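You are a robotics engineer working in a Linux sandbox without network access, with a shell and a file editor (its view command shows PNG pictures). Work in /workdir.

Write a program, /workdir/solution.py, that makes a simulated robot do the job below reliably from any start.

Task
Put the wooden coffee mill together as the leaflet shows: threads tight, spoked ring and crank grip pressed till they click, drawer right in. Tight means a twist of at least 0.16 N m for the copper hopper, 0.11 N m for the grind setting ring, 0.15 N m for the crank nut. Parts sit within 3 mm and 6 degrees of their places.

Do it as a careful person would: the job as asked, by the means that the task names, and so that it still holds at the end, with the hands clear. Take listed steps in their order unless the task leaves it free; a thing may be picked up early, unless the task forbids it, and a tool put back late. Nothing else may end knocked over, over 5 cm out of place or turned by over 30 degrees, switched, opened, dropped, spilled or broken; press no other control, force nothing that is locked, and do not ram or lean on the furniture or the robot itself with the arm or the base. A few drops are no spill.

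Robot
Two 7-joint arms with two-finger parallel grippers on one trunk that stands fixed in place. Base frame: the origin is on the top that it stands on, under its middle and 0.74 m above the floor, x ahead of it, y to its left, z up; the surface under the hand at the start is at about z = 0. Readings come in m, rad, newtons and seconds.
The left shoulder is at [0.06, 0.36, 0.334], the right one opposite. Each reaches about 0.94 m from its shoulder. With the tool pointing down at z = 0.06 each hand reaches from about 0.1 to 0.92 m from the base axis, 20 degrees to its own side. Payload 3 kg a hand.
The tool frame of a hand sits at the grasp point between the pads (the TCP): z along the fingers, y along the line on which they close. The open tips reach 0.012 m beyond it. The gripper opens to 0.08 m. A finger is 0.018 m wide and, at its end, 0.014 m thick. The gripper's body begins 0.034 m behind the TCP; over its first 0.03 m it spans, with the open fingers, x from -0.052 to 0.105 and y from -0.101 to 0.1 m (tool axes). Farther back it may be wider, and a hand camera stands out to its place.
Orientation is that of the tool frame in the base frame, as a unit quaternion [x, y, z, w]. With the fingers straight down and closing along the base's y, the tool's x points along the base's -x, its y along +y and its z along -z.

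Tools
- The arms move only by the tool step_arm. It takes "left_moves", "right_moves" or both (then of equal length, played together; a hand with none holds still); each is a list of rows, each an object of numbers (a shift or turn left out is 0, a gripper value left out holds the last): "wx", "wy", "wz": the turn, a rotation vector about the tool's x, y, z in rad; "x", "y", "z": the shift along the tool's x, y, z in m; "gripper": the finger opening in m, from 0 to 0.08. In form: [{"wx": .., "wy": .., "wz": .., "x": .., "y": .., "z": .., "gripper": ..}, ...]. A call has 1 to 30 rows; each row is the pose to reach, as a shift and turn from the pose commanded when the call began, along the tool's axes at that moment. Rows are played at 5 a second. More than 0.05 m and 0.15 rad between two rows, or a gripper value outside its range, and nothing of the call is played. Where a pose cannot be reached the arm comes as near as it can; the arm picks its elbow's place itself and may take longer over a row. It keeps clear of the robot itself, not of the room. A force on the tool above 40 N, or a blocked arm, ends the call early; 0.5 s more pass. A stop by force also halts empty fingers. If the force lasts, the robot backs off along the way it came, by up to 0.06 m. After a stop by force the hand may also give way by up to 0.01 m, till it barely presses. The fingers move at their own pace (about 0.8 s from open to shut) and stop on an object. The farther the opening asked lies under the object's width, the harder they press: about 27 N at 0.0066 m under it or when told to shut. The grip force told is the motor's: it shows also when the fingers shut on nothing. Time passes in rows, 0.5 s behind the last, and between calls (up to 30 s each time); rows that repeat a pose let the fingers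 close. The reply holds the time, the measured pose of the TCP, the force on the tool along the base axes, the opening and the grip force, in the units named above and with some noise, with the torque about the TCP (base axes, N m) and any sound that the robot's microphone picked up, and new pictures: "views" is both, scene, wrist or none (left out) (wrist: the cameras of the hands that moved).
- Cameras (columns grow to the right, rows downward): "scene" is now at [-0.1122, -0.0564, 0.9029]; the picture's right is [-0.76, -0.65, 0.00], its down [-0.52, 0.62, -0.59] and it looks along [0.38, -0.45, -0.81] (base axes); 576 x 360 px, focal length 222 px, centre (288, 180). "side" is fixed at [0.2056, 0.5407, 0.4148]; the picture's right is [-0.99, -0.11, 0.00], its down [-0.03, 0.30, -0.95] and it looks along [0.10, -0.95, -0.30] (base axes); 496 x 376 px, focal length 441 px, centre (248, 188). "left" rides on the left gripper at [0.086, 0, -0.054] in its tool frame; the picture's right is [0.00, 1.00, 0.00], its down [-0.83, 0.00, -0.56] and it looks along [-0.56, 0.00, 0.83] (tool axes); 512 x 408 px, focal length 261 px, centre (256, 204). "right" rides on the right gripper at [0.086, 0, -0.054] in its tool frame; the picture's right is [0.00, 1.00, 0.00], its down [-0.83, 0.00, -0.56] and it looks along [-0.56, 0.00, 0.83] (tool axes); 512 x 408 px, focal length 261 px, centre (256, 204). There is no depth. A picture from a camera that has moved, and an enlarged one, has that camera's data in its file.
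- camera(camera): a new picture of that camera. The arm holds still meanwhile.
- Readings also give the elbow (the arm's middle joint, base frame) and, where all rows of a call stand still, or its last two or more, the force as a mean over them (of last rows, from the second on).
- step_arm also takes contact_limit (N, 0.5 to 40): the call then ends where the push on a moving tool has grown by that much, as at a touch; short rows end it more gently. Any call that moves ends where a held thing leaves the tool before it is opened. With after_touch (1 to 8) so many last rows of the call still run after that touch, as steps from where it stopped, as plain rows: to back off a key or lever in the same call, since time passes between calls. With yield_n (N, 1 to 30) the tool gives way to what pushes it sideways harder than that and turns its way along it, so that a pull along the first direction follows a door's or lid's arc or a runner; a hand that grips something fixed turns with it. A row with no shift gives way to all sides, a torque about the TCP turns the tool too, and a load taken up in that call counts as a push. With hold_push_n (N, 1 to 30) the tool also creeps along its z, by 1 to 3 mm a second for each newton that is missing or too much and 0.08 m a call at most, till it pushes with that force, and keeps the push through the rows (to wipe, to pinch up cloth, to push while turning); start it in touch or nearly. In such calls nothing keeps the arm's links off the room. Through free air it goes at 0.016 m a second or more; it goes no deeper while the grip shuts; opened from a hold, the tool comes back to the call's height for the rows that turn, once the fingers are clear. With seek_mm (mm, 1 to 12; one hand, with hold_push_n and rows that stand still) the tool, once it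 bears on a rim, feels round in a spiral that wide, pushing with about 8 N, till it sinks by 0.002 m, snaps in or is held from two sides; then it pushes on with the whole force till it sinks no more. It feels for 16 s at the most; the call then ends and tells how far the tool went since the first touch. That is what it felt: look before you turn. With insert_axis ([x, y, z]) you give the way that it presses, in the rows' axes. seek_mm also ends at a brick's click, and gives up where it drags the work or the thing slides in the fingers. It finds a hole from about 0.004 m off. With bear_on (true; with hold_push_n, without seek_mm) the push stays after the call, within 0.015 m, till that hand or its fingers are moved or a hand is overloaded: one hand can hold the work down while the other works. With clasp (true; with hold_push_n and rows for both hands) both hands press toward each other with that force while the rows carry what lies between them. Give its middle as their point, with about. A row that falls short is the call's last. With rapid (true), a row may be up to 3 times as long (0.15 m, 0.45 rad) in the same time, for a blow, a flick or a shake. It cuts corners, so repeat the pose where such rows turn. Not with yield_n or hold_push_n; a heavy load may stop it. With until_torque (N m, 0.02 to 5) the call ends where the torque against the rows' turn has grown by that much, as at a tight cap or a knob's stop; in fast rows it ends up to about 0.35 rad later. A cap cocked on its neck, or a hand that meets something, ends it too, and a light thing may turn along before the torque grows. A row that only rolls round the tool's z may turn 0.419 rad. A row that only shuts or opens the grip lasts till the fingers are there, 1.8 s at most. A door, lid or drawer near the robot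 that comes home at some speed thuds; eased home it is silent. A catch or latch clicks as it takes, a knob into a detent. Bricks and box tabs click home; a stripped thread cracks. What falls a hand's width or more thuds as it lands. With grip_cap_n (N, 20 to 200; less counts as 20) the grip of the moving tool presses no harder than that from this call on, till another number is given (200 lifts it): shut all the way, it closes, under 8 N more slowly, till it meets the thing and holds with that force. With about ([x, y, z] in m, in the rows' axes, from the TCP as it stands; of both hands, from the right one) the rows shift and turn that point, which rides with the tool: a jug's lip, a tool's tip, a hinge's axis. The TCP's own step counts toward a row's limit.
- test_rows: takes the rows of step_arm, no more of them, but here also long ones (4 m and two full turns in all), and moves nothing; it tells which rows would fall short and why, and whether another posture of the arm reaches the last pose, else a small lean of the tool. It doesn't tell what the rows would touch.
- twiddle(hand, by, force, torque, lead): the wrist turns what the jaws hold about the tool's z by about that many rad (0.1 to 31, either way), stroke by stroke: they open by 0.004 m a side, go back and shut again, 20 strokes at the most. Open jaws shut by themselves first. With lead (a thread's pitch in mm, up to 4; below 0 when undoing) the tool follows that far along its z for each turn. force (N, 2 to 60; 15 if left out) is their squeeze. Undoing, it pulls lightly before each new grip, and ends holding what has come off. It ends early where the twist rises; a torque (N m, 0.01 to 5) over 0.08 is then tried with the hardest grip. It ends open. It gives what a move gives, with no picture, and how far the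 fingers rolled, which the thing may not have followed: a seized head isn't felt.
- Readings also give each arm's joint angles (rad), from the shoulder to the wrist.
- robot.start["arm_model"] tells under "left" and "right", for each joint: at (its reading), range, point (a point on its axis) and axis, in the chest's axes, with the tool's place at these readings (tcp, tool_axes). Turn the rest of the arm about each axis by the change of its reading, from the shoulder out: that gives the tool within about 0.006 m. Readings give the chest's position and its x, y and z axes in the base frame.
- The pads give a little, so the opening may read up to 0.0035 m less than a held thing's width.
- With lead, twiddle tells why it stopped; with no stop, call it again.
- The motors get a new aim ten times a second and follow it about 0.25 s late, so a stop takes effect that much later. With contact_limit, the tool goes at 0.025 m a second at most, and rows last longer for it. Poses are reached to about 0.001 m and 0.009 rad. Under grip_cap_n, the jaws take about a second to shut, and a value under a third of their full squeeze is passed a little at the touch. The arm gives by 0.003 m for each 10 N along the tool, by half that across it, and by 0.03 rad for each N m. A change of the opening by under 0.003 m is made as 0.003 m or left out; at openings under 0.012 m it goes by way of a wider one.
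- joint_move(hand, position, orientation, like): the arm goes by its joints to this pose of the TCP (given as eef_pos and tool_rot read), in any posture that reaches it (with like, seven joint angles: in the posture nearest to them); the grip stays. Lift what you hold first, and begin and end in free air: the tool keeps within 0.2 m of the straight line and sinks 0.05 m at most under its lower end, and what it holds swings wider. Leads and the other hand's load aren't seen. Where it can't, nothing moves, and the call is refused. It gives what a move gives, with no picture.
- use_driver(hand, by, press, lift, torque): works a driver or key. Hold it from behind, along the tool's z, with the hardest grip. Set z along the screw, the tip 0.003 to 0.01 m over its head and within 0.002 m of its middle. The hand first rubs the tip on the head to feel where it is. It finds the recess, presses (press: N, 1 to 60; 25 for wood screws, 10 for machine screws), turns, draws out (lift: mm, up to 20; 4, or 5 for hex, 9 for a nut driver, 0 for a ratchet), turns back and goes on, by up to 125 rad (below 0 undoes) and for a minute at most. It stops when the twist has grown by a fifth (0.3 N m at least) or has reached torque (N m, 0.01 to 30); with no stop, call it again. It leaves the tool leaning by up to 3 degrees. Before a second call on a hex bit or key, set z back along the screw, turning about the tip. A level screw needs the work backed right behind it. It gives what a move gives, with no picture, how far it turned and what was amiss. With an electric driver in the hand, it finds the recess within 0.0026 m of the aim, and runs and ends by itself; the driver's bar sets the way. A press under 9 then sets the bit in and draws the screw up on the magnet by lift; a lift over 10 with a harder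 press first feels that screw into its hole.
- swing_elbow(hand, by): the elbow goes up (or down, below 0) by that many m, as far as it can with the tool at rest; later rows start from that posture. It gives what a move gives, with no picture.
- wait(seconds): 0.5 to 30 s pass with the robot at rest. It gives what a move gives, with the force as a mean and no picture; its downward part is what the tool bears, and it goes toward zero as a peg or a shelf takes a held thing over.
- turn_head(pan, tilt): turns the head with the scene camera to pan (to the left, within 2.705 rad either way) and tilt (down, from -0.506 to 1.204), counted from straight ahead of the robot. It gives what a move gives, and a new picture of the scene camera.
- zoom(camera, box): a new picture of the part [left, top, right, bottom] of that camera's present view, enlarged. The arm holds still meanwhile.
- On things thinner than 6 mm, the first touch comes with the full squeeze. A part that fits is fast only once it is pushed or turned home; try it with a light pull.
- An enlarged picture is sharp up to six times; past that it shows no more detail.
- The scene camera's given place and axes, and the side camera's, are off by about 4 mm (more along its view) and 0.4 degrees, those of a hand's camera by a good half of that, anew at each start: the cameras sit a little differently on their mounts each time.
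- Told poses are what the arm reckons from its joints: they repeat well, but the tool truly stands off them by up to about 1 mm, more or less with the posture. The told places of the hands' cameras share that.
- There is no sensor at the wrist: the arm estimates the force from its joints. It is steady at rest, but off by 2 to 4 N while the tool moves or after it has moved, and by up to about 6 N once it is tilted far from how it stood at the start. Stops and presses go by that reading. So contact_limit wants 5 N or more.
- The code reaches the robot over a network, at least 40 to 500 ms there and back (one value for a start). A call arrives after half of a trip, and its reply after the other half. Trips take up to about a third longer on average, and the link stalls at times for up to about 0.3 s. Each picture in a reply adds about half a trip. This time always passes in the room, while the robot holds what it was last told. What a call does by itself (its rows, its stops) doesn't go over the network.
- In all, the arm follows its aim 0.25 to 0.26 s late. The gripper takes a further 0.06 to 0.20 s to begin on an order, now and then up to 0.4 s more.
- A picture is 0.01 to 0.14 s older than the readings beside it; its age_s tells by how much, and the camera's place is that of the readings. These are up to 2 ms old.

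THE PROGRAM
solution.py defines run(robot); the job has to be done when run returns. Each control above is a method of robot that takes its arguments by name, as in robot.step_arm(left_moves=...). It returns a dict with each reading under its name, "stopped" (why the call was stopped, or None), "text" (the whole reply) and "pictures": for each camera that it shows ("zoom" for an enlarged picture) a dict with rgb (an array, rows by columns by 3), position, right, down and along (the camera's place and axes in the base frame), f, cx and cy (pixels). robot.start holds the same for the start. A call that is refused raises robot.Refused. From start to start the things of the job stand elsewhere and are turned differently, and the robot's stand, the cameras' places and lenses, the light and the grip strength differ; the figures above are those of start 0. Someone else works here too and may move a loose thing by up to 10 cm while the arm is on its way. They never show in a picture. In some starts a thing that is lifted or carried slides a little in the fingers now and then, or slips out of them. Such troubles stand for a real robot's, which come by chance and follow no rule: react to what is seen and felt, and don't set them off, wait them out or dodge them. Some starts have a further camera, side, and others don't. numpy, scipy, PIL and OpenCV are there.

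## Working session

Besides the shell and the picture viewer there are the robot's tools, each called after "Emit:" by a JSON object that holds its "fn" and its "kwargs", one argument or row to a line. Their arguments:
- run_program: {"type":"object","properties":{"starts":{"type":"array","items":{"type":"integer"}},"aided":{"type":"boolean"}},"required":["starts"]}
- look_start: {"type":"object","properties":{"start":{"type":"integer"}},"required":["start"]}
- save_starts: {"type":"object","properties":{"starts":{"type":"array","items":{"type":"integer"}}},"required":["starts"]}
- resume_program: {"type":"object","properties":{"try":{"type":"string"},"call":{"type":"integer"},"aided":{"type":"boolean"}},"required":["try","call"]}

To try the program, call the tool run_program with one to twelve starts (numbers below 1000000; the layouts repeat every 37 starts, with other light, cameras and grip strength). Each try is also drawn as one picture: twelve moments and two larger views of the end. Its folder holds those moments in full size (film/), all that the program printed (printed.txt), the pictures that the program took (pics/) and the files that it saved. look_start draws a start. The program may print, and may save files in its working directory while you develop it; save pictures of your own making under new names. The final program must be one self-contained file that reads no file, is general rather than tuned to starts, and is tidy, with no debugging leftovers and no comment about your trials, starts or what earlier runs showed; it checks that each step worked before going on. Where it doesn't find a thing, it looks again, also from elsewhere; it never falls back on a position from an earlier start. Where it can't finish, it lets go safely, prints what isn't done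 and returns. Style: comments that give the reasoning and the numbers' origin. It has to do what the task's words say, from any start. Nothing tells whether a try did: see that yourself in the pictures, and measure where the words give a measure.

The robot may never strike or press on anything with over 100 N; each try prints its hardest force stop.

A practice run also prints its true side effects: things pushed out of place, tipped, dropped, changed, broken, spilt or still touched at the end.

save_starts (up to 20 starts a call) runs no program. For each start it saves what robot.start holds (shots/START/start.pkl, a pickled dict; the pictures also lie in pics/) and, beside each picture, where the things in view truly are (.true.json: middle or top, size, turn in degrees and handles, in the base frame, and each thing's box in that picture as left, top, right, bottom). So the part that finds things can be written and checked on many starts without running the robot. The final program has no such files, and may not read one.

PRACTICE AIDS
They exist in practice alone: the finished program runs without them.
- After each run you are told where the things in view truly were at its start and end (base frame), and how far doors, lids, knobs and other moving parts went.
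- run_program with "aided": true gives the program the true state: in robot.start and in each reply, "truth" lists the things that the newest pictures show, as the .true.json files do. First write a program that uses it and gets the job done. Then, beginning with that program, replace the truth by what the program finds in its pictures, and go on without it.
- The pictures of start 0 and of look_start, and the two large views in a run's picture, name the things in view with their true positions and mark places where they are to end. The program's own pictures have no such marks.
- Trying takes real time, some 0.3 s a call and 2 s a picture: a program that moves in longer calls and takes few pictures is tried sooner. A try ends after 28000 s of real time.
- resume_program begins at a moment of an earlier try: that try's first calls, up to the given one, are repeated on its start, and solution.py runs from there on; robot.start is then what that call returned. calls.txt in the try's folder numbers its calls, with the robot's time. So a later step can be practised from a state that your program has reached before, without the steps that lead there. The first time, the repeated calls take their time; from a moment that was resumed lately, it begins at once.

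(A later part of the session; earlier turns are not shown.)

```bash
cd /workdir; cat dev/src/00* 2>/dev/null; cat dev/src/10_geom.py dev/src/15_solids.py dev/src/20_parts.py
```

```text
import itertools
from types import SimpleNamespace

import cv2
import numpy as np
from scipy import ndimage
from scipy.optimize import least_squares
from scipy.spatial import cKDTree
from scipy.spatial.transform import Rotation

# --------------------------------------------------------------------------------------
# Geometry. A pose is a 4 x 4 matrix; lengths are in metres, angles in radians.
# --------------------------------------------------------------------------------------
MM = 0.001
DEG = np.pi / 180
UP = np.array([0.0, 0.0, 1.0])


class Trouble(Exception):
    """A step did not work out; the message says what was seen or felt."""


def turn(axis, angle):
    """Rotation matrices about coordinate axis 0, 1 or 2, for any array of angles."""
    angle = np.asarray(angle, float)
    i, j = (axis + 1) % 3, (axis + 2) % 3
    rot = np.zeros(angle.shape + (3, 3))
    rot[..., axis, axis] = 1
    rot[..., i, i] = rot[..., j, j] = np.cos(angle)
    rot[..., j, i] = np.sin(angle)
    rot[..., i, j] = -np.sin(angle)
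    return rot


def pose(place=(0, 0, 0), rot=np.eye(3)):
    matrix = np.eye(4)
    matrix[:3, :3], matrix[:3, 3] = rot, place
    return matrix


def upright(x, y, z=0.0, yaw=0.0):
    return pose((x, y, z), turn(2, yaw))


def inverse(frame):
    return pose(-frame[:3, :3].T @ frame[:3, 3], frame[:3, :3].T)


def carry(frame, points):
    """Points given in a frame, expressed in that frame's parent."""
    return np.asarray(points, float) @ frame[:3, :3].T + frame[:3, 3]


def shifted(frame, by):
    return pose(frame[:3, 3] + by, frame[:3, :3])


def swung(frame, centre, rotvec):
    """The frame after a turn about a point."""
    rot = Rotation.from_rotvec(rotvec).as_matrix()
    return pose(centre + rot @ (frame[:3, 3] - centre), rot @ frame[:3, :3])


def rotvec_of(rot):
    return Rotation.from_matrix(rot).as_rotvec()


def wrap(angle, period=2 * np.pi):
    return (angle + period / 2) % period - period / 2


def yaw_of(frame):
    return np.arctan2(frame[1, 0], frame[0, 0])


def tilt_of(frame):
    return np.arccos(np.clip(frame[2, 2], -1, 1))


def norm(vectors):
    return np.linalg.norm(vectors, axis=-1)


def unit(vectors):
    return vectors / np.maximum(norm(vectors), 1e-12)[..., None]


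def hand_rot(yaw, pitch=0.0):
    """Fingers down with the camera on the robot's side at yaw 0; pitch lifts the camera."""
    return turn(2, yaw) @ turn(1, pitch) @ np.diag([-1.0, 1.0, -1.0])


def between(start, end, step, step_angle):
    """Evenly spaced poses on the straight way from start (left out) to end."""
    shift = end[:3, 3] - start[:3, 3]
    spin = rotvec_of(end[:3, :3] @ start[:3, :3].T)
    count = max(1, int(np.ceil(max(norm(shift) / step, norm(spin) / step_angle) - 1e-6)))
    return [shifted(swung(start, start[:3, 3], spin * k / count), shift * k / count)
            for k in range(1, count + 1)]


def along(way, step, step_angle):
    """A list of poses with the gaps filled in."""
    return way[:1] + [frame for a, b in zip(way, way[1:]) for frame in between(a, b, step, step_angle)]


def swept(frames, balls):
    """Where balls (x, y, z, radius) come to be at each of these poses, as one array."""
    frames = np.asarray(frames)
    centres = balls[:, :3] @ np.swapaxes(frames[:, :3, :3], 1, 2) + frames[:, None, :3, 3]
    return np.c_[centres.reshape(-1, 3), np.tile(balls[:, 3], len(frames))]


class Blocks:
    """Obstacles: boxes whose upright edges may be rounded, which covers cylinders too."""

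    def __init__(self, blocks):
        """blocks: (pose of the middle, half sizes, rounding radius) each."""
        self.into = np.array([inverse(frame)[:3] for frame, _, _ in blocks])
        self.half = np.array([half for _, half, _ in blocks], float)
        self.round = np.array([radius for _, _, radius in blocks], float)

    def distances(self, points):
        """Distance from each point to each block."""
        points = np.asarray(points)
        local = points.reshape(-1, 3) @ self.into[:, :, :3].reshape(-1, 3).T
        out = np.maximum(abs(local.reshape(-1, len(self.half), 3) + self.into[:, :, 3]) - self.half, 0)
        side = np.maximum(np.hypot(out[..., 0], out[..., 1]) - self.round, 0)
        return np.hypot(side, out[..., 2]).reshape(points.shape[:-1] + (-1,))

    def distance(self, points):
        return self.distances(points).min(-1)


def box_block(frame, x, y, z):
    """The block that spans these ranges in a frame."""
    span = np.array([x, y, z], float)
    return frame @ pose(span.mean(1)), np.diff(span)[:, 0] / 2, 0.0


def round_block(frame, radius, z):
    return frame @ pose((0, 0, np.mean(z))), (0, 0, (z[1] - z[0]) / 2), radius


# --------------------------------------------------------------------------------------
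# Shapes. A part is a few turned solids and bricks; from them come the edges that a camera
# should see and what they hide.
# --------------------------------------------------------------------------------------
class Lathe:
    """A turned solid, from its half section: (radius, height) in mm, anticlockwise."""
    AROUND = np.linspace(0, 2 * np.pi, 40, endpoint=False)

    def __init__(self, section, frame=np.eye(4), colour=None):
        self.frame, self.colour = frame, colour
        self.start = np.array(section, float) * MM
        self.run = np.roll(self.start, -1, 0) - self.start
        self.normal = unit(self.run[:, ::-1] * (1, -1))
        before = np.roll(self.normal, 1, 0)
        # A bend of under 35 degrees stands for a smooth curve and draws no line.
        self.sharp = ((before * self.normal).sum(1) < np.cos(35 * DEG)) & (self.start[:, 0] > 0)
        self.outward = unit(before + self.normal)

    @staticmethod
    def spun(section, angles):
        """Section points (n, 2) turned to angles (n, m) or (m,)."""
        radius, height = section[:, :1], section[:, 1:]
        return np.stack(np.broadcast_arrays(radius * np.cos(angles), radius * np.sin(angles), height), -1)

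    def edges(self, eye):
        """Points on rims and outlines, the edge's direction there, and the way out of the solid."""
        rims = self.spun(self.start[self.sharp], self.AROUND)
        parts = [(rims, np.cross(UP, rims), self.spun(self.outward[self.sharp], self.AROUND))]
        # An outline runs where the line of sight grazes the surface.
        counts = np.where(abs(self.normal[:, 0]) > 0.05, np.clip(norm(self.run) / 0.002, 1, 16), 0)
        side = np.repeat(np.arange(len(counts)), counts.astype(int))
        share = np.concatenate([(np.arange(n) + 0.5) / max(n, 1) for n in counts.astype(int)])
        on, normal = self.start[side] + share[:, None] * self.run[side], self.normal[side]
        cosine = (on[:, 0] - normal[:, 1] * (eye[2] - on[:, 1]) / normal[:, 0]) / np.hypot(*eye[:2])
        real = (abs(cosine) < 1) & (on[:, 0] > 0)
        angles = np.arctan2(eye[1], eye[0]) + np.arccos(cosine[real])[:, None] * (1, -1)
        points, normals = self.spun(on[real], angles), self.spun(normal[real], angles)
        parts.append((points, np.cross(normals, points - eye), normals))
        return [np.vstack([part[k].reshape(-1, 3) for part in parts]) for k in range(3)]

    def hits(self, eye, rays):
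        """For each ray, the share of its length at which it first meets the solid."""
        a, b = self.normal.T
        offset = (self.normal * self.start).sum(1) - b * eye[2]
        flat, rise = rays[:, :2], rays[:, 2:]
        square = a ** 2 * (flat ** 2).sum(1)[:, None] - (b * rise) ** 2
        linear = a ** 2 * (flat @ eye[:2])[:, None] + offset * b * rise
        root = np.sqrt(np.maximum(linear ** 2 - square * (a ** 2 * (eye[:2] @ eye[:2]) - offset ** 2), 0))
        share = (-linear + np.array([root, -root])) / np.where(square == 0, 1e-20, square)
        radius = np.hypot(eye[0] + share * rays[:, :1], eye[1] + share * rays[:, 1:2]) - self.start[:, 0]
        height = eye[2] + share * rise - self.start[:, 1]
        on_side = (radius * self.run[:, 0] + height * self.run[:, 1]) / (self.run ** 2).sum(1)
        real = (abs(radius * a + height * b) < 1e-6) & (on_side >= 0) & (on_side <= 1) & (share > 0)
        return np.where(real, share, np.inf).min((0, 2))

    def skin(self):
        """Points all over the surface."""
        return self.spun(self.start + self.run / 2, self.AROUND[::2]).reshape(-1, 3)

    def reach(self, direction):
        """How far the solid extends in a direction."""
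        return (self.start @ (norm(direction[:2]), direction[2])).max()


class Brick:
    """A box that spans these x, y and z ranges (mm)."""

    def __init__(self, x, y, z, colour=None):
        span = np.array([x, y, z], float) * MM
        self.frame, self.colour = pose(span.mean(1)), colour
        self.half = np.diff(span)[:, 0] / 2

    def edges(self, eye):
        points, directions, outward = [], [], []
        for axis, signs in itertools.product(range(3), itertools.product((-1, 1), repeat=2)):
            count = int(np.clip(self.half[axis] / 0.001, 2, 22))
            corner = np.tile(np.insert(np.array(signs, float), axis, 0), (count, 1))
            outward.append(unit(corner))
            corner[:, axis] = (2 * np.arange(count) + 1) / count - 1
            points.append(corner * self.half)
            directions.append(np.tile(np.eye(3)[axis], (count, 1)))
        return np.vstack(points), np.vstack(directions), np.vstack(outward)

    def hits(self, eye, rays):
        shares = (np.array([-self.half, self.half])[:, None] - eye) / np.where(rays == 0, 1e-20, rays)
        enter, leave = shares.min(0).max(1), shares.max(0).min(1)
        return np.where((enter < leave) & (leave > 0), np.maximum(enter, 0), np.inf)

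    def skin(self):
        grid = np.array(list(itertools.product((-1, -0.6, -0.2, 0.2, 0.6, 1), repeat=3)))
        return grid[(abs(grid) == 1).sum(1) == 1] * self.half

    def reach(self, direction):
        return self.half @ abs(direction)


class Ball:
    """A ball of this radius whose middle is at this height (mm)."""

    def __init__(self, radius, height, colour=None):
        self.radius, self.frame, self.colour = radius * MM, pose((0, 0, height * MM)), colour

    def edges(self, eye):
        across = unit(np.cross(eye, (0.3, 0.5, 0.8)))
        ring = np.c_[np.cos(Lathe.AROUND), np.sin(Lathe.AROUND)] @ [across, np.cross(unit(eye), across)]
        sine = self.radius / norm(eye)
        normals = ring * np.sqrt(1 - sine ** 2) + unit(eye) * sine
        return normals * self.radius, np.cross(ring, eye), normals

    def hits(self, eye, rays):
        square, linear = (rays ** 2).sum(1), rays @ eye
        under = linear ** 2 - square * (eye @ eye - self.radius ** 2)
        return np.where(under > 0, (-linear - np.sqrt(abs(under))) / square, np.inf)

    def skin(self):
        return unit(Brick((-1, 1), (-1, 1), (-1, 1)).skin()) * self.radius

    def reach(self, direction):
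        return self.radius


def hidden(eye, points, solids):
    """Which points lie behind one of the (solid, pose of its part) pairs."""
    behind = np.zeros(len(points), bool)
    for solid, frame in solids:
        into = inverse(frame @ solid.frame)
        behind |= solid.hits(carry(into, eye), (points - eye) @ into[:3, :3].T) < 0.999
    return behind



class Model:
    """The shape of a part. Its origin is under its middle as it stands upright."""

    def __init__(self, name, solids, bulk=None, round_=True):
        self.name, self.solids, self.round = name, solids, round_
        self.skin = np.vstack([carry(solid.frame, solid.skin()) for solid in solids])
        self.low, self.high = self.skin.min(0), self.skin.max(0)
        self.middle, self.size = (self.low + self.high) / 2, norm(self.high - self.low)
        self.radius, self.height = norm(self.skin[:, :2]).max(), self.high[2]
        if round_:
            self.middle[:2] = 0
            self.size = np.hypot(2 * self.radius, self.height)
        # As an obstacle it is a few blocks, as a load a few balls.
        self.bulk = bulk or [round_block(np.eye(4), self.radius, (0, self.height))]
        cells = np.unique(np.round(self.skin / 0.025), axis=0, return_inverse=True)[1].ravel()
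        groups = [self.skin[cells == k] for k in range(cells.max() + 1)]
        self.balls = np.array([[*g.mean(0), norm(g - g.mean(0)).max() + MM] for g in groups])

    def resting(self, rot):
        """The pose in which the part, turned like this, has its middle over the origin and touches the table."""
        depth = max(solid.reach(solid.frame[:3, :3].T @ -rot[2]) - rot[2] @ solid.frame[:3, 3]
                    for solid in self.solids)
        return pose(np.r_[-(rot @ self.middle)[:2], depth], rot)


def box(x, y, z):
    return box_block(np.eye(4), *np.array([x, y, z]) * MM)


def drum(radius, z, x=0):
    return round_block(pose((x * MM, 0, 0)), radius * MM, np.array(z) * MM)


def tube(inner, outer, low, high, chamfer=0.7):
    c = chamfer
    return [(inner + c, low), (outer - c, low), (outer, low + c), (outer, high - c),
            (outer - c, high), (inner + c, high), (inner, high - c), (inner, low + c)]


def lid(inner, outer, high, chamfer=0.7):
    """The chamfered top of a section, from the outside in."""
    return tube(inner, outer, 0, high, chamfer)[3:7]


def pin(radius, low, high, chamfer=0.7):
    return [(radius, low), (radius, high - chamfer), (radius - chamfer, high), (0, high)]


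# Colours as the cameras show them beside a table of TABLE_COLOUR.
TABLE_COLOUR = (200, 160, 108)
BLACK, GREY, STEEL, CREAM = (58, 50, 46), (88, 76, 66), (172, 148, 122), (205, 182, 148)
WALNUT, ROSEWOOD, BEECH = (120, 74, 38), (88, 52, 36), (170, 118, 64)
COPPER, BRASS, GREEN = (186, 92, 40), (196, 136, 44), (40, 112, 56)

# All sizes in mm, measured by laying these shapes on enlarged pictures of the parts.
# The mill opens to its -y. The drawer's knob is at its -y, the crank's hub is its origin.
MILL = Model("mill body", [
    Brick((-64.8, 64.8), (-64.8, 64.8), (0, 9.7), BLACK), Brick((-52, 52), (-52, 52), (63.5, 70), GREY),
    Brick((-52, -38.2), (-52, 52), (10, 63.5), WALNUT), Brick((38.2, 52), (-52, 52), (10, 63.5), WALNUT),
    Brick((-38.2, 38.2), (-52, 52), (48, 63.5), WALNUT), Brick((-38.2, 38.2), (40, 52), (10, 48), WALNUT),
    Lathe([(21.4, 70), (25.6, 70)] + lid(21.4, 25.6, 80, 1), colour=BRASS),
    Lathe([(0, 70), (4.5, 70), (0, 70.05)], colour=BLACK)]
    + [Lathe([(0, 70), (3.3, 70), (2.3, 71.4), (0, 72)], pose((x, y, 0)), BRASS)
       for x, y in itertools.product((-0.0433, 0.0433), repeat=2)],
    [box((-65, 65), (-65, 65), (0, 10)), box((-52, 52), (-52, 52), (0, 70)), drum(25.6, (0, 80))], False)
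DRAWER = Model("drawer", [
    Brick((-37, 37), (-32, 56.5), (0, 4), BEECH), Brick((-37, -33.3), (-32, 56.5), (0, 34.7), BEECH),
    Brick((33.3, 37), (-32, 56.5), (0, 34.7), BEECH), Brick((-37, 37), (52.8, 56.5), (0, 34.7), BEECH),
    Brick((-37, 37), (-32, -28.3), (0, 34.7), BEECH), Brick((-44, 44), (-37.7, -32), (0, 44), ROSEWOOD),
    Lathe([(0, 0), (4, 0), (4, 8.2), (9, 11.8), (9, 15.5), (5, 18.9), (0, 19.5)],
          pose((0, -0.0377, 0.019), turn(0, np.pi / 2)), BRASS)],
    [box((-37, 37), (-32, 57), (0, 35)), box((-44, 44), (-38, -32), (0, 44)),
     box((-9, 9), (-57, -38), (10, 28))], False)
BURR = Model("ring burr", [Lathe(tube(15, 21, 0, 20, 1), colour=GREY)])
SHAFT = Model("burr shaft", [
    Lathe([(0, 0), (3.3, 0), (4, 0.7), (4, 14), (13.8, 14), (13.8, 17.7), (6.6, 33.8), (0, 33.8)], colour=GREY),
    Lathe([(0, 33.8), (4, 33.8), (4, 103.5), (0, 103.5)], colour=STEEL),
    Brick((-2.65, 2.65), (-2.65, 2.65), (103.5, 112.5), STEEL),
    Lathe([(0, 112.5)] + pin(2.45, 112.5, 125, 0.9), colour=STEEL)],
    [drum(14, (0, 34)), drum(4, (0, 125))], False)
HOLDER = Model("shaft holder", [      # its origin is under the hole for the shaft
    Brick((-30, 100), (-28, 28), (0, 16.2), BEECH),
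    Lathe([(0, 16.2)] + pin(3.7, 16.2, 28, 0.3), pose((0.07, 0, 0)), BEECH)],
    [box((-30, 100), (-28, 28), (0, 16)), drum(4, (0, 28), 70)], False)
HOPPER = Model("copper hopper", [
    Lathe([(26, 0), (29.6, 0)] + lid(26, 29.6, 55) + [(26, 29), (18, 21.5), (18, 20.5), (26, 20.5)],
          colour=COPPER)])
SPOKED = Model("spoked ring", [
    Lathe([(22.1, 0), (25.6, 0), (25.6, 5), (28.9, 5), (29.6, 5.7)] + lid(22.1, 29.6, 12), colour=BLACK),
    Lathe(tube(7.3, 11.6, 3, 20), colour=BLACK)], [drum(29.6, (0, 12)), drum(11.6, (0, 20))])
BUSH = Model("bronze bush", [
    Lathe([(4.3, 0), (6.3, 0), (6.9, 0.6), (6.9, 15.2), (9.3, 15.2), (10, 15.9)] + lid(4.3, 10, 23),
          colour=COPPER)])
SETTING = Model("grind setting ring", [
    Lathe([(12, 0), (19.9, 0), (19.9, 15.5), (18.9, 16.2), (19.4, 16.8)] + lid(4.4, 19.4, 20)
          + [(4.4, 16), (12, 16)], colour=GREEN)])
SPACER = Model("crank spacer", [Lathe(tube(4.4, 10, 0, 9), colour=CREAM)])
CRANK_LENGTH = 0.072
CRANK = Model("crank", [
    Brick((-9, -3.25), (-9, 9), (0, 10), STEEL), Brick((3.25, 9), (-9, 9), (0, 10), STEEL),
    Brick((-3.25, 3.25), (-9, -3.25), (0, 10), STEEL), Brick((-3.25, 3.25), (3.25, 9), (0, 10), STEEL),
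    Brick((9, 66), (-6.7, 6.7), (1.2, 8.7), STEEL),
    Lathe([(0, 0), (9, 0), (9, 10)] + pin(3.5, 10, 23), pose((CRANK_LENGTH, 0, 0)), STEEL)],
    [box((-9, 81), (-9, 9), (0, 10)), drum(3.5, (0, 23), 72)], False)
NUT = Model("crank nut", [
    Lathe([(2.5, 0), (6.1, 0), (6.1, 4), (12.2, 4), (12.2, 13.5), (11.5, 14), (8.6, 14), (7.8, 15.6),
           (6.4, 16.9), (4.6, 17.8), (2.4, 18.3), (0, 18.5), (0, 12), (2.5, 12)], colour=BRASS)])
GRIP = Model("crank grip", [
    Lathe([(3.9, 0), (11.3, 0), (12, 0.7), (12, 15.2), (0, 15.2), (0, 13), (3.9, 13)], colour=ROSEWOOD),
    Ball(14.4, 23.5, ROSEWOOD)])


class Thing:
    """A part, and where it is believed to be (None: not known)."""

    def __init__(self, model, frame=None):
        self.model, self.frame = model, frame

    @property
    def middle(self):
        return carry(self.frame, self.model.middle)

    @property
    def blocks(self):
        return [(self.frame @ middle, half, radius) for middle, half, radius in self.model.bulk]

    @property
    def lies(self):
        return tilt_of(self.frame) > 0.5

    def __str__(self):
        return self.model.name
```

```bash
cd /workdir; cat dev/src/30_arm.py
```

```text
# --------------------------------------------------------------------------------------
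# The arms. The controller knows nothing of the room, and a wall stands beside the right
# arm, so every move is first played through on a model made of balls.
# --------------------------------------------------------------------------------------
# Points on the seven joint axes and the TCP with all joints at zero, from the shoulder:
# robot.start["arm_model"] turned back to zero. Joints 1, 3, 5, 7 turn about z, the rest
# about y; the left arm counts its z joints the other way round.
JOINT_POINTS = np.array([[0, 0, 0], [0, 0, 0], [0, 0, .316], [.0825, 0, .316], [0, 0, .7],
                         [0, 0, .7], [-.088, 0, .807], [-.088, 0, .907]])


def both_sides(balls):
    """The balls (x, y, z, radius, ...) and their mirror images in y."""
    return balls + [(x, -y, *rest) for x, y, *rest in balls if y]


# (x, y, z, radius, joint that carries it), in the same zero posture.
LINK_BALLS = np.array(both_sides([
    (0, .065, 0, .065, 0), (0, 0, .09, .068, 1), (0, 0, .16, .064, 1), (0, 0, .23, .064, 2),
    (.045, .03, .28, .06, 2), (.0825, .052, .316, .062, 2), (.04, .03, .365, .06, 3),
    (0, 0, .41, .062, 3), (0, 0, .47, .06, 4), (0, .04, .53, .052, 4), (0, .07, .59, .044, 4),
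    (0, .075, .645, .044, 4), (0, .072, .7, .058, 4), (0, 0, .7, .058, 5),
    (-.045, .03, .7, .052, 5), (-.088, .02, .675, .054, 5), (-.088, 0, .725, .05, 5)]))
UPPER_ARM = LINK_BALLS[:, 4] < 2
# The gripper in its tool frame, outlined in side views: flange, body, a box on its -x
# side, and the camera on its stalk.
HAND_BALLS = np.array(both_sides(
    [(0, 0, -.135, .048), (0, .065, -.118, .032), (0, .085, -.095, .022)]
    + [(0, y, -.054, .021) for y in np.linspace(0, .084, 8)]
    + [(0, y, -.08, .03) for y in np.linspace(0, .075, 4)]
    + [(-.037, .008, -.056, .019), (-.037, .008, -.074, .019), (.045, 0, -.092, .01),
       (.063, 0, -.083, .01), (.094, .005, -.067, .021)]))
# A finger, with y counted from its pad's face.
FINGER_BALLS = np.array([(x, .007, z, .0068) for x in (-.0035, .0035) for z in (.0055, -.003)]
                        + [(0, .014, -.014, .01), (0, .017, -.026, .011)])
FINGER_TIP = 0.012
OPEN = 0.08

ROW_SHIFT, ROW_TURN, MAX_ROWS = 0.04, 0.13, 30   # a little under what step_arm allows
JOINT_MARGIN = 0.06      # nearer to a limit the controller starts to swing the elbow out
# One arm waits with its hand high in front of its shoulder while the other works.
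REST = np.array([0, -0.9, 0, 2.2, 0, 1.3, 0])
TRAVEL_GAP = 0.02        # room kept round arm and load on the way
TRAVEL_FLOOR = 0.06      # loose parts may have been moved; the tallest is 55 mm


class Arm:
    def __init__(self, cell, side):
        self.cell, self.side = cell, side
        model = cell.robot.start["arm_model"][side]
        self.shoulder = np.array(model["point"][0]) + cell.robot.start["chest position"]
        self.sign = np.where(np.arange(7) % 2, 1, np.sign(model["axis"][0][2]))
        self.low, self.high = np.array(model["range"]).T
        self.command = self.tool
        self.load = None          # the Thing in the fingers
        self.in_hand = None       # its pose in the tool frame
        self.hold = None          # how it was taken
        self.random = np.random.default_rng(0)

    # ---- readings ----
    def reading(self, name):
        return np.array(self.cell.reply[f"{self.side}_{name}"])

    @property
    def joints(self):
        return self.reading("joint angles")

    @property
    def tool(self):
        return pose(self.reading("eef_pos"), Rotation.from_quat(self.reading("tool_rot")).as_matrix())

    @property
    def width(self):
        return float(self.reading("width"))

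    @property
    def other(self):
        return next(arm for arm in self.cell.arms if arm is not self)

    # ---- kinematics ----
    def frames(self, joints):
        """Rotations and places of the seven joints and the tool, for an array of postures."""
        angles = np.asarray(joints) * self.sign
        rot, place = np.eye(3), np.broadcast_to(self.shoulder, angles.shape[:-1] + (3,))
        rots, places = [], []
        for k in range(7):
            rot = rot @ turn(1 if k % 2 else 2, angles[..., k])
            rots.append(rot)
            places.append(place)
            place = place + rot @ (JOINT_POINTS[k + 1] - JOINT_POINTS[k])
        return np.stack(rots + [rot], -3), np.stack(places + [place], -2)

    def tool_at(self, joints):
        rots, places = self.frames(joints)
        return pose(places[7], rots[7])

    def slack(self, joints):
        """How far the joint nearest to a limit is from it."""
        return np.minimum(joints - self.low, self.high - joints).min(-1)

    def postures(self, tool, count=120):
        """All postures that reach a pose, sampled along the last joint (closed form)."""
        q7 = np.linspace(self.low[6], self.high[6], count) * self.sign[6]
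        rot6 = tool[:3, :3] @ turn(2, -q7)
        wrist = tool[:3, 3] - self.shoulder - rot6 @ (JOINT_POINTS[7] - JOINT_POINTS[5])
        upper, fore = JOINT_POINTS[3], JOINT_POINTS[5] - JOINT_POINTS[3]
        bend = (norm(wrist) ** 2 - upper @ upper - fore @ fore) / (2 * norm(upper) * norm(fore))
        q7, rot6, wrist, bend = (a[abs(bend) < 1] for a in (q7, rot6, wrist, bend))
        q4 = np.arccos(bend) + np.arctan2(upper[0], upper[2]) - np.arctan2(fore[0], fore[2])
        # The line from shoulder to wrist, as forearm and wrist see it, gives joints 5 and 6.
        seen4 = turn(1, -q4) @ upper + fore
        seen6 = np.einsum("nji,nj->ni", rot6, wrist)
        ratio = seen4[:, 2] / np.hypot(seen6[:, 0], seen6[:, 2])
        found = []
        for flip6, flip2 in itertools.product((1, -1), repeat=2):
            q6 = flip6 * np.arccos(np.clip(ratio, -1, 1)) - np.arctan2(seen6[:, 0], seen6[:, 2])
            seen5 = np.einsum("nij,nj->ni", turn(1, q6), seen6)
            q5 = np.arctan2(seen4[:, 1], seen4[:, 0]) - np.arctan2(seen5[:, 1], seen5[:, 0])
            rot3 = rot6 @ turn(1, -q6) @ turn(2, -q5) @ turn(1, -q4)
            q1 = np.arctan2(flip2 * rot3[:, 1, 2], flip2 * rot3[:, 0, 2])
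            q2 = flip2 * np.arccos(np.clip(rot3[:, 2, 2], -1, 1))
            q3 = np.arctan2(flip2 * rot3[:, 2, 1], -flip2 * rot3[:, 2, 0])
            middle6 = (self.low[5] + self.high[5]) / 2
            joints = np.c_[q1, q2, q3, q4, wrap(q5), wrap(q6 - middle6) + middle6, q7]
            found.append((joints * self.sign)[abs(ratio) < 1])
        joints = np.vstack(found)
        return joints[self.slack(joints) > JOINT_MARGIN]

    def follow(self, joints, tools):
        """The postures that step_arm goes through: it takes the smallest joint steps.

        Works on several first postures at once. Gives (poses, postures, 7), and for each
        first posture whether the way stays reachable and off the joint limits."""
        joints, way = np.atleast_2d(joints), []
        good = np.ones(len(joints), bool)
        for tool in tools:
            before = joints
            for _ in range(2):
                rots, places = self.frames(joints)
                axes = np.where((np.arange(7) % 2)[:, None], rots[:, :7, :, 1], rots[:, :7, :, 2])
                jacobian = np.concatenate([np.cross(axes, places[:, 7:] - places[:, :7]), axes], 2)
                jacobian *= self.sign[:, None]
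                spin = np.cross(rots[:, 7], tool[:3, :3], axisa=1, axisb=0).sum(1) / 2
                error = np.c_[tool[:3, 3] - places[:, 7], spin]
                gram = jacobian.transpose(0, 2, 1) @ jacobian + 1e-5 * np.eye(6)
                joints = joints + (jacobian @ np.linalg.solve(gram, error[..., None]))[..., 0]
            good &= (norm(error) < 0.004) & (abs(joints - before).max(1) < 0.25)
            good &= self.slack(joints) > JOINT_MARGIN / 2
            way.append(joints)
        return np.array(way), good

    # ---- room ----
    def hand_balls(self, opening, loaded=True):
        fingers = FINGER_BALLS + (0, opening / 2, 0, 0)
        balls = [HAND_BALLS, fingers, fingers * (1, -1, 1, 1)]
        if loaded and self.load is not None:
            own = self.load.model.balls
            balls.append(np.c_[carry(self.in_hand, own[:, :3]), own[:, 3]])
        return np.vstack(balls)

    def balls(self, joints, hand):
        """Centres of the link balls and of the hand's balls for an array of postures."""
        rots, places = self.frames(joints)
        owner = LINK_BALLS[:, 4].astype(int)
        links = places[..., owner, :] + np.einsum("...nij,nj->...ni", rots[..., owner, :, :],
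                                                  LINK_BALLS[:, :3] - JOINT_POINTS[owner])
        return links, places[..., 7:, :] + hand[:, :3] @ np.swapaxes(rots[..., 7, :, :], -1, -2)

    def link_gap(self, joints, blocks, other_joints):
        """Room between the links and the obstacles, and between the hand and the robot."""
        hand = self.hand_balls(OPEN)
        links, tips = self.balls(joints, hand)
        radii = LINK_BALLS[:, 3]
        gap = (blocks.distance(links[..., ~UPPER_ARM, :]) - radii[~UPPER_ARM]).min(-1)
        far_hand = self.other.hand_balls(OPEN)
        pairs = [(tips, hand[:, 3], links[..., UPPER_ARM, :], radii[UPPER_ARM]),
                 (np.concatenate([links, tips], -2), np.r_[radii, hand[:, 3]],
                  np.vstack(self.other.balls(other_joints, far_hand)), np.r_[radii, far_hand[:, 3]])]
        for mine, my_radii, theirs, their_radii in pairs:
            square = ((mine ** 2).sum(-1)[..., :, None] + (theirs ** 2).sum(-1)[..., None, :]
                      - 2 * mine @ np.swapaxes(theirs, -1, -2))
            apart = np.sqrt(np.maximum(square, 0)) - my_radii[:, None] - their_radii
            gap = np.minimum(gap, apart.min((-1, -2)))
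        return gap

    def travel_gaps(self, joints, blocks):
        """Room round the links, round the hand, and above the height of loose parts."""
        hand = self.hand_balls(self.width)
        tips = self.balls(joints, hand)[1]
        return np.stack([self.link_gap(joints, blocks, self.other.joints),
                         (blocks.distance(tips) - hand[:, 3]).min(-1),
                         (tips[..., 2] - hand[:, 3]).min(-1) - TRAVEL_FLOOR + TRAVEL_GAP], -1)

    # ---- straight moves ----
    def play(self, tools, opening=None, **options):
        """Plays poses as step_arm rows; opening is one value or one for each pose."""
        rows = []
        for tool, gap in zip(tools, np.broadcast_to(opening, len(tools))):
            step = inverse(self.command) @ tool
            values = np.r_[step[:3, 3], rotvec_of(step[:3, :3])].round(6)
            rows.append(dict(zip(("x", "y", "z", "wx", "wy", "wz"), values.tolist())))
            if gap is not None:
                rows[-1]["gripper"] = float(np.clip(gap, 0, OPEN))
        reply = self.cell.call("step_arm", **{f"{self.side}_moves": rows}, **options)
        self.expect(tools[-1], reply["stopped"])
        return reply

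    def expect(self, command, stopped=False):
        """Keeps track of the commanded pose, from which rows count.

        Each move lands up to half a millimetre off at random; counting from the reading
        instead would add the last move's error to the next."""
        error = inverse(command) @ self.tool
        self.command = command.copy()
        if stopped or norm(error[:3, 3]) > 4 * MM:
            self.command[:3, 3] = self.tool[:3, 3]
        if norm(rotvec_of(error[:3, :3])) > 0.02:
            self.command[:3, :3] = self.tool[:3, :3]

    def line(self, tool, step=ROW_SHIFT, opening=None, **options):
        """Goes straight to a pose; tells whether it got there without a stop."""
        tools = between(self.command, tool, step, ROW_TURN)
        return not any(self.play(tools[k:k + MAX_ROWS], opening, **options)["stopped"]
                       for k in range(0, len(tools), MAX_ROWS))

    def rise(self, height, step=ROW_SHIFT):
        return self.line(shifted(self.command, height * UP), step)

    def fingers(self, opening, **options):
        return self.play([self.command], opening, **options)

    def putting(self, point, place):
        """The command that brings a point of the load to a place without turning the tool.

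        The tool's turn is a little off, too, but stays as it is while none is asked for."""
        return pose(place - self.tool[:3, :3] @ carry(self.in_hand, point), self.command[:3, :3])

    # ---- travel ----
    def route(self, goal, blocks):
        """Postures between which straight joint moves keep clear (two random trees that meet)."""
        start = self.joints
        ends = np.array([start, goal])
        end_gaps = self.travel_gaps(ends, blocks) - 0.002

        def free_part(a, b):
            way = np.linspace(a, b, int(abs(b - a).max() / 0.04) + 2)
            # A move may begin or end nearer to things than it should pass them.
            wanted = (end_gaps + 0.03 * norm(way[:, None] - ends)[..., None]).min(1)
            short = self.travel_gaps(way, blocks) < np.minimum(wanted, TRAVEL_GAP)
            blocked = np.flatnonzero(short.any(1))
            return (True, b) if not len(blocked) else (False, way[max(blocked[0] - 3, 0)])

        if free_part(start, goal)[0]:
            return [goal]
        trees = [[(start, None)], [(goal, None)]]
        for attempt in range(900):
            spread = 0.35 + attempt / 400
            aim = start + (goal - start) * self.random.random() + self.random.normal(0, spread, 7)
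            aim = np.clip(aim, self.low + 0.16, self.high - 0.16)
            tips = {}
            for k in (attempt % 2, 1 - attempt % 2):
                near = min(trees[k], key=lambda node: norm(node[0] - aim))
                met, aim = free_part(near[0], aim)
                tips[k] = (aim, near)
                if norm(aim - near[0]) > 0.1:
                    trees[k].append(tips[k])
            if met:
                break
        else:
            return None
        halves = [[], []]
        for k, node in tips.items():
            while node:
                halves[k].append(node[0])
                node = node[1]
        way = halves[0][::-1] + halves[1][1:]
        for _ in range(40):      # cut corners
            if len(way) > 2:
                k = self.random.integers(1, len(way) - 1)
                nearer = (way[k - 1] + way[k + 1]) / 2
                nearer = nearer + (way[k] - nearer) * self.random.uniform(0.3, 0.9)
                if free_part(way[k - 1], way[k + 1])[0]:
                    del way[k]
                elif free_part(way[k - 1], nearer)[0] and free_part(nearer, way[k + 1])[0]:
                    way[k] = nearer
        return way[1:]

    def joint_line(self, goal):
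        """A straight move in the joints, in pieces that joint_move takes as they are."""
        start = self.joints
        places = self.frames(np.linspace(start, goal, 15))[1][:, 7]
        bulge = norm(places - np.linspace(places[0], places[-1], 15)).max()
        if bulge > 0.12 or places[:, 2].min() < min(places[0, 2], places[-1, 2]) - 0.03:
            return self.joint_line((start + goal) / 2) and self.joint_line(goal)
        tool = self.tool_at(goal)
        try:
            reply = self.cell.call("joint_move", hand=self.side, position=tool[:3, 3].tolist(),
                                   orientation=Rotation.from_matrix(tool[:3, :3]).as_quat().tolist(),
                                   like=goal.tolist())
        except self.cell.robot.Refused:
            if abs(goal - start).max() > 0.3:
                return self.joint_line((start + goal) / 2) and self.joint_line(goal)
            # Over so short a way the elbow stays near its planned place with rows as well.
            return self.line(tool) and norm(self.tool[:3, 3] - tool[:3, 3]) < 4 * MM
        self.expect(tool, reply["stopped"])
        return not reply["stopped"]

    def travel(self, goal):
        """Goes to a posture through free air."""
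        way = self.route(goal, self.cell.blocks())
        if way is None:
            raise Trouble(f"no free way for the {self.side} arm")
        for joints in way:
            if not self.joint_line(joints):
                raise Trouble(f"the {self.side} arm was stopped on its way")

    def park(self):
        if abs(self.joints - REST).max() > 0.1:
            self.travel(REST)

    def strain(self, joints):
        """A cost for postures: near a limit, twisted, or with the elbow hanging out."""
        near_limit = np.maximum(0.3 - np.minimum(joints - self.low, self.high - joints), 0)
        elbow = self.frames(joints)[1][..., 3, 2]
        return (8 * (near_limit ** 2).sum(-1) / 0.3 + 0.25 * abs(joints[..., [0, 2, 4]]).sum(-1)
                + 6 * np.maximum(0.52 - elbow, 0))

    def best_posture(self, tools, blocks):
        """The cheapest posture at the first pose from which step_arm can go through the rest.

        Gives (cost, posture), or None."""
        # The last pose is mostly the hardest to reach, so the search runs backwards from it.
        joints = self.postures(tools[-1])
        if len(joints):
            joints = joints[self.link_gap(joints, blocks, REST) > TRAVEL_GAP / 2]
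        if not len(joints):
            return None
        joints = joints[np.argsort(self.strain(joints))][:60]
        joints = joints[::1 + len(joints) // 16]
        way, good = self.follow(joints, along(tools[::-1], 0.015, 0.1))
        if not good.any():
            return None
        way = way[:, good]
        gap = self.link_gap(way[::-3], blocks, REST).min(0)
        cost = (self.strain(way).max(0) + 0.25 * norm(way[-1] - self.joints)
                + 30 * np.maximum(0.04 - gap, 0))
        cost[gap < TRAVEL_GAP / 2] = np.inf
        best = np.argmin(cost)
        return (cost[best], way[-1, best]) if np.isfinite(cost[best]) else None
```

```bash
cd /workdir; cat dev/src/40_vision.py dev/src/50_cell.py
```

```text
# --------------------------------------------------------------------------------------
# Seeing. There is no depth, so a part is placed by laying its shape's edges on the edges
# in the picture.
# --------------------------------------------------------------------------------------
class Picture:
    def __init__(self, shot, camera, fingers=(), tool=None):
        self.rgb = shot["rgb"]
        self.focal, self.centre = shot["f"], np.array([shot["cx"], shot["cy"]])
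        self.camera = camera        # pose: x right, y down, z along the view
        self.fingers = list(fingers)
        self.screens = list(fingers)    # (solid, pose) pairs known to stand in the view
        self.tool = tool
        self.size = np.array(self.rgb.shape[1::-1])
        # In logarithms an edge is as strong in shade as in light; the 30 tames dark grain.
        self.tone = np.log(self.rgb.astype(np.float32) + 30)
        self.blurs, self.slopes = {}, {}

    @property
    def eye(self):
        return self.camera[:3, 3]

    def project(self, points):
        local = (points - self.eye) @ self.camera[:3, :3]
        return self.centre + self.focal * local[..., :2] / np.maximum(local[..., 2:], 1e-3)

    def motion(self, points, shifts):
        """How the points' pixels move when the points move by small shifts."""
        return (self.project(points + shifts * 1e-5) - self.project(points)) * 1e5

    def shows(self, pixels, border=2):
        return ((pixels > border) & (pixels < self.size - border)).all(-1)

    def pixel_size(self, point):
        return (point - self.eye) @ self.camera[:3, 2] / self.focal

    def blurred(self, sigma):
        sigma = max(0.75, round(sigma * 2) / 2)
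        if sigma not in self.blurs:
            self.blurs[sigma] = cv2.GaussianBlur(self.tone, (0, 0), sigma)
        return self.blurs[sigma]

    def slope(self, sigma):
        """Per pixel, the edge strength (0 to 1) times the cosine and sine of twice its direction."""
        sigma = max(0.75, round(sigma * 2) / 2)
        if sigma not in self.slopes:
            gx, gy = (cv2.Sobel(self.blurred(sigma), -1, k, 1 - k) * (sigma + 0.7) / 8 for k in (1, 0))
            pair = np.stack([(gx * gx - gy * gy).sum(2), 2 * (gx * gy).sum(2)], -1)
            power = norm(pair)[..., None]
            self.slopes[sigma] = pair / (power + FAINT_EDGE ** 2)
        return self.slopes[sigma]

    def outline(self, model, frame, screens=()):
        """The visible edge points of a part (in its own frame) and their normals in the picture."""
        found = []
        for solid in model.solids:
            points, directions, outward = solid.edges(carry(inverse(frame @ solid.frame), self.eye))
            rot = solid.frame[:3, :3].T
            found.append((carry(solid.frame, points), directions @ rot, outward @ rot))
        own, directions, outward = (np.vstack(arrays) for arrays in zip(*found))
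        points = carry(frame, own)
        keep = self.shows(self.project(points)) & (points[:, 2] > -0.002)
        solids = [(solid, frame) for solid in model.solids] + list(screens) + self.screens
        keep[keep] = ~hidden(self.eye, carry(frame, own + 0.0003 * outward)[keep], solids)
        heading = unit(self.motion(points[keep], unit(directions[keep]) @ frame[:3, :3].T))
        return own[keep], heading[:, ::-1] * (1, -1)

    def nearest_edges(self, pixels, normals, reach):
        """Along each normal: how far off the best edge lies (px), and its strength (0 to 1)."""
        sigma = reach / 5
        steps = np.linspace(-reach, reach, 21)
        where = (pixels[:, None] + steps[:, None] * normals[:, None] - 0.5).astype(np.float32)
        strip = cv2.remap(self.blurred(sigma), where[..., 0], where[..., 1], cv2.INTER_CUBIC,
                          borderMode=cv2.BORDER_REPLICATE)
        slope = norm(np.gradient(strip, steps, axis=1)) * (max(sigma, 0.75) + 0.7)
        left, middle, right = slope[:, :-2], slope[:, 1:-1], slope[:, 2:]
        appeal = np.where((middle >= left) & (middle > right), np.sqrt(middle), 0)
        best = (appeal * np.exp(-1.5 * (steps[1:-1] / reach) ** 2)).argmax(1)
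        rows = np.arange(len(best))
        left, middle, right, appeal = (a[rows, best] for a in (left, middle, right, appeal))
        vertex = np.clip((right - left) / (2 * (2 * middle - left - right) + 1e-9), -1, 1)
        strength = (appeal > 0) * middle ** 2 / (middle ** 2 + FAINT_EDGE ** 2)
        return steps[best + 1] + vertex * (steps[1] - steps[0]), strength

    def agreement(self, pixels, normals, sigma):
        """How well edges of the right direction run through these pixels (0 to 1 each)."""
        index = np.clip(pixels, 0, self.size - 1).astype(int)
        pair = self.slope(sigma)[index[..., 1], index[..., 0]]
        return np.maximum(pair[..., 0] * (normals[..., 0] ** 2 - normals[..., 1] ** 2)
                          + pair[..., 1] * 2 * normals[..., 0] * normals[..., 1], 0)


FAINT_EDGE = 0.05       # an edge of this slope counts half: well above wood grain and noise



def nudged(frame, axes, change):
    """The frame after a small shift and turn (six numbers) along and about the given axes."""
    rot = axes[:3, :3]
    return shifted(swung(frame, axes[:3, 3], rot @ change[3:]), rot @ change[:3])


def adjust(sightings, place, spread, reaches, guess=0.0):
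    """Finds the numbers that lay the outlines best on the pictures' edges.

    sightings: (picture, model) pairs. place(numbers): the pose for each of them. spread: how
    far from zero each number is expected (0: it is fixed). reaches: how far an edge is
    looked for in each round. Gives the numbers, how well each is known, and the share of
    the outlines that found an edge."""
    spread = np.asarray(spread, float)
    free, numbers = np.flatnonzero(spread), np.zeros(len(spread)) + guess
    for reach in reaches:
        outlines = [picture.outline(model, frame)
                    for (picture, model), frame in zip(sightings, place(numbers))]
        used = [k for k, (own, _) in enumerate(outlines) if len(own)]
        if not used:
            return numbers, spread, 0.0
        for _ in range(3):
            frames = place(numbers)
            moved = [place(numbers + 1e-5 * np.eye(len(spread))[k]) for k in free]
            rows, gaps, weights, close = [], [], [], []
            for k in used:
                picture, (own, normals) = sightings[k][0], outlines[k]
                pixels = picture.project(carry(frames[k], own))
                grain = picture.pixel_size(carry(frames[k], own.mean(0)))
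                span = max(reach / grain, 2.5)
                gap, strength = picture.nearest_edges(pixels, normals, span)
                rows.append(np.array([((picture.project(carry(other[k], own)) - pixels) * normals).sum(1)
                                      for other in moved]).T * 1e5)
                gaps.append(gap)
                # Neighbouring points share their errors, so one counts as good to a quarter
                # of a millimetre or one pixel only.
                weights.append(strength / (1 + (gap / (0.4 * span)) ** 2) ** 2
                               / max(0.25 * MM / grain, 1) ** 2)
                close.append(strength * (abs(gap) < max(0.35 * MM / grain, 1.2)))
            rows, gaps, weights = np.vstack(rows), np.concatenate(gaps), np.concatenate(weights)
            normal = rows.T @ (rows * weights[:, None]) + np.diag(spread[free] ** -2)
            numbers[free] += np.linalg.solve(normal, rows.T @ (weights * gaps)
                                             - numbers[free] / spread[free] ** 2)
    known = np.zeros(len(spread))
    known[free] = np.sqrt(np.diag(np.linalg.inv(normal)))
    return numbers, known, float(np.concatenate(close).mean())


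def best_shift(picture, items, axes, reach, step):
    """Tries shifts on a grid in the plane of two axes; gives the best one and its score."""
    ticks = np.arange(-int(reach / step), int(reach / step) + 1) * step
    shifts = np.array(list(itertools.product(ticks, repeat=len(axes)))) @ axes
    outlines = [picture.outline(model, frame) for model, frame in items]
    points = np.vstack([carry(frame, own) for (_, frame), (own, _) in zip(items, outlines)])
    if len(points) < 8:
        return np.zeros(3), 0.0
    every = slice(None, None, 1 + len(points) // 250)
    normals = np.vstack([normals for _, normals in outlines])[every]
    pixels = picture.project(points[every] + shifts[:, None])
    sigma = 0.45 * step / picture.pixel_size(points.mean(0))
    scores = (picture.agreement(pixels, normals, sigma) * picture.shows(pixels)).mean(1)
    return shifts[scores.argmax()], scores.max()


def fit(pictures, items, axes, spread, reach=2 * MM):
    """Moves (model, pose) items as one till they fit the pictures.

    Gives the change as a pose to put before theirs, and the share of edges found."""
    sightings = [(picture, model) for picture in pictures for model, _ in items]

    def place(numbers):
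        change = nudged(np.eye(4), axes, numbers)
        return [change @ frame for _ in pictures for _, frame in items]

    numbers, _, share = adjust(sightings, place, spread, reach * np.array([1, 0.5, 0.25]))
    return nudged(np.eye(4), axes, numbers), share


# --------------------------------------------------------------------------------------
# The cell: the robot, its hand cameras, and what is known of the room.
# --------------------------------------------------------------------------------------
# What a finger hides, with y counted from its pad's face: the pad and the knuckle.
FINGER_SCREENS = [Brick((-9.5, 9.5), (-0.5, 15), (-9, 12.5)), Brick((-11, 11), (2, 28), (-40, -8))]
# A hand camera is off by a good half of 4 mm and 0.4 degrees.
CAMERA_SPREAD = [2.5 * MM] * 3 + [0.25 * DEG] * 3
ARM_ERROR = 0.7 * MM        # the tool stands off its told place by up to 1 mm
GOOD_FIT = 0.55             # share of an outline that has to lie on edges; right fits give 0.7 up


def told_camera(shot):
    u, _, v = np.linalg.svd(np.c_[shot["right"], shot["down"], shot["along"]])
    return pose(shot["position"], u @ v)


class Cell:
    def __init__(self, robot):
        self.robot, self.reply = robot, robot.start
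        self.arms = self.left, self.right = Arm(self, "left"), Arm(self, "right")
        self.things = {model: Thing(model) for model in (
            MILL, HOLDER, DRAWER, BURR, SHAFT, HOPPER, SPOKED, BUSH, SETTING, SPACER, CRANK, NUT, GRIP)}
        self.mill = self.things[MILL]
        self.fitted = {self.mill: np.eye(4)}      # what is on the mill, with its pose there
        self.lens = {arm: robot.start["pictures"][arm.side] for arm in self.arms}
        self.mount = {arm: inverse(arm.tool) @ told_camera(self.lens[arm]) for arm in self.arms}
        self.mount_error = {}
        self.fixtures = []

    def call(self, name, **arguments):
        reply = getattr(self.robot, name)(**arguments)
        if "left_eef_pos" in reply:
            self.reply = reply
        return reply

    def standing(self, without=()):
        """The things whose place is known and which are in no hand."""
        return [thing for thing in self.things.values() if thing.frame is not None
                and thing not in without and all(thing is not arm.load for arm in self.arms)]

    def loose(self):
        """The parts that may be put elsewhere; the shaft stands only in its holder."""
        return [thing for thing in self.standing(self.fitted)
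                if thing.model is not HOLDER and (thing.model is not SHAFT or thing.lies)]

    def blocks(self):
        return Blocks([box_block(np.eye(4), (-1, 2), (-2, 2), (-1, 0))] + self.fixtures
                      + [block for thing in self.standing() for block in thing.blocks])

    def gaps(self, balls, things):
        """Room between balls (x, y, z, radius) and each of these things, and the fixtures (None)."""
        owned = [(None, block) for block in self.fixtures] + [(t, block) for t in things for block in t.blocks]
        apart = (Blocks([block for _, block in owned]).distances(balls[:, :3]) - balls[:, 3:]).min(0)
        gaps = {}
        for (owner, _), gap in zip(owned, apart):
            gaps[owner] = min(gap, gaps.get(owner, np.inf))
        return gaps

    def set_mill(self, frame):
        for thing, on_mill in self.fitted.items():
            thing.frame = frame @ on_mill

    def assembly(self):
        return [(thing.model, thing.frame) for thing in self.fitted]

    # ---- hand cameras ----
    def look(self, arm, point, size):
        """An enlarged picture from a hand camera that spans size round a point."""
        error = self.mount_error.get(arm, np.eye(4))
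        whole = Picture(self.lens[arm], arm.tool @ self.mount[arm] @ error)
        half = whole.size / 2 * np.clip(size / whole.pixel_size(point) / whole.size[1], 1 / 6, 1)
        middle = np.clip(whole.project(point), half, whole.size - half)
        box = np.r_[middle - half, middle + half].round().astype(int).tolist()
        shot = self.call("zoom", camera=arm.side, box=box)["pictures"]["zoom"]
        tool = told_camera(shot) @ inverse(self.mount[arm])
        fingers = [(solid, tool @ upright(0, 0, 0, side) @ pose((0, arm.width / 2, 0)))
                   for solid in FINGER_SCREENS for side in (0, np.pi)]
        return Picture(shot, told_camera(shot) @ error, fingers, tool)

    def screen(self, picture, subjects, arm):
        """Lets the other things hide what lies behind them in a picture."""
        others = [(thing.model, thing.frame) for thing in self.standing(subjects)]
        if arm.load is not None and arm.load not in subjects:
            others.append((arm.load.model, picture.tool @ arm.in_hand))
        picture.screens = picture.fingers + [
            (solid, frame) for model, frame in others for solid in model.solids
            if picture.shows(picture.project(carry(frame, model.skin))).any()]

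    def calibrate(self, arm):
        """Finds how the camera truly sits on the hand, from three looks at the mill.

        Only the last joint turns between them, so the arm's own error stays the same."""
        top, blocks = carry(self.mill.frame, (0, 0, MILL.height)), self.blocks()
        outward = np.arctan2(*(top - arm.shoulder)[1::-1])
        views = []
        for lean in (0, -0.35, 0.35, -0.6, 0.6):
            # The camera's axis meets the tool's 73 mm beyond the fingers; a little farther is safer.
            joints = arm.postures(pose(top, hand_rot(outward, lean)) @ pose((0, 0, -0.095)))
            joints = joints[np.argsort(arm.strain(joints))][:40:4]
            rolled = np.repeat(joints[:, None], 9, 1)
            rolled[..., 6] = np.linspace(-2, 2, 9)
            clear = [arm.travel_gaps(way, blocks).min() > TRAVEL_GAP for way in rolled]
            if any(clear):
                views = rolled[np.argmax(clear), ::4]
                break
        if not len(views):
            raise Trouble(f"the {arm.side} hand cannot get above the mill")
        pictures, seen = [], []
        for joints in views if arm.joints[6] < 0 else views[::-1]:
            arm.travel(joints)
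            pictures.append(self.look(arm, top, 0.17))
            self.screen(pictures[-1], self.fitted, arm)
            seen.append(self.search(pictures[-1], self.assembly(), 0.012, 6 * DEG))
        mill = self.mill.frame

        def place(numbers):
            back = inverse(nudged(np.eye(4), np.eye(4), numbers[:6]))
            return [picture.camera @ back @ inverse(picture.camera) @ nudged(mill, mill, numbers[6:])
                    for picture in pictures]

        # The first guess comes from the three single fits, the last from all edges together.
        spread = np.r_[CAMERA_SPREAD, 0.02, 0.02, ARM_ERROR, 0, 0, 0.2]
        marks = MILL.skin[::20]

        def misses(scaled):
            return np.r_[np.ravel([picture.project(carry(frame, marks)) - picture.project(carry(change @ mill, marks))
                                   for picture, frame, (change, _) in zip(pictures, place(scaled * spread), seen)]), scaled]

        guess = least_squares(misses, np.zeros(12)).x * spread
        numbers, _, share = adjust([(picture, MILL) for picture in pictures], place, spread,
                                   (1.2 * MM, 0.6 * MM, 0.4 * MM), guess)
        if share < GOOD_FIT:
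            raise Trouble(f"the {arm.side} camera does not show the mill where it should be")
        self.mount_error[arm] = nudged(np.eye(4), np.eye(4), numbers[:6])
        self.set_mill(nudged(mill, mill, numbers[6:]))

    def search(self, picture, items, reach, yaw_reach):
        """Finds items that stand up to reach off on the table, and are turned by up to yaw_reach."""
        model, frame = items[0]
        middle = carry(frame, model.middle)
        step = np.clip(reach / 12, 0.8 * MM, 2.5 * MM)
        turns = int(yaw_reach * model.size / 2 / (1.5 * step))
        tries = []
        for yaw in np.linspace(-yaw_reach, yaw_reach, 2 * turns + 1) if turns else [0.0]:
            change = swung(np.eye(4), middle, yaw * UP)
            shift, score = best_shift(picture, [(m, change @ f) for m, f in items], np.eye(3)[:2], reach, step)
            tries.append((score, shifted(change, shift)))
        coarse = max(tries, key=lambda found: found[0])[1]
        fine, share = fit([picture], [(m, coarse @ f) for m, f in items], pose(carry(coarse, middle)),
                          [3 * MM, 3 * MM, ARM_ERROR, 0, 0, min(yaw_reach, 0.1)], max(1.5 * step, 1.5 * MM))
        return fine @ coarse, share
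```

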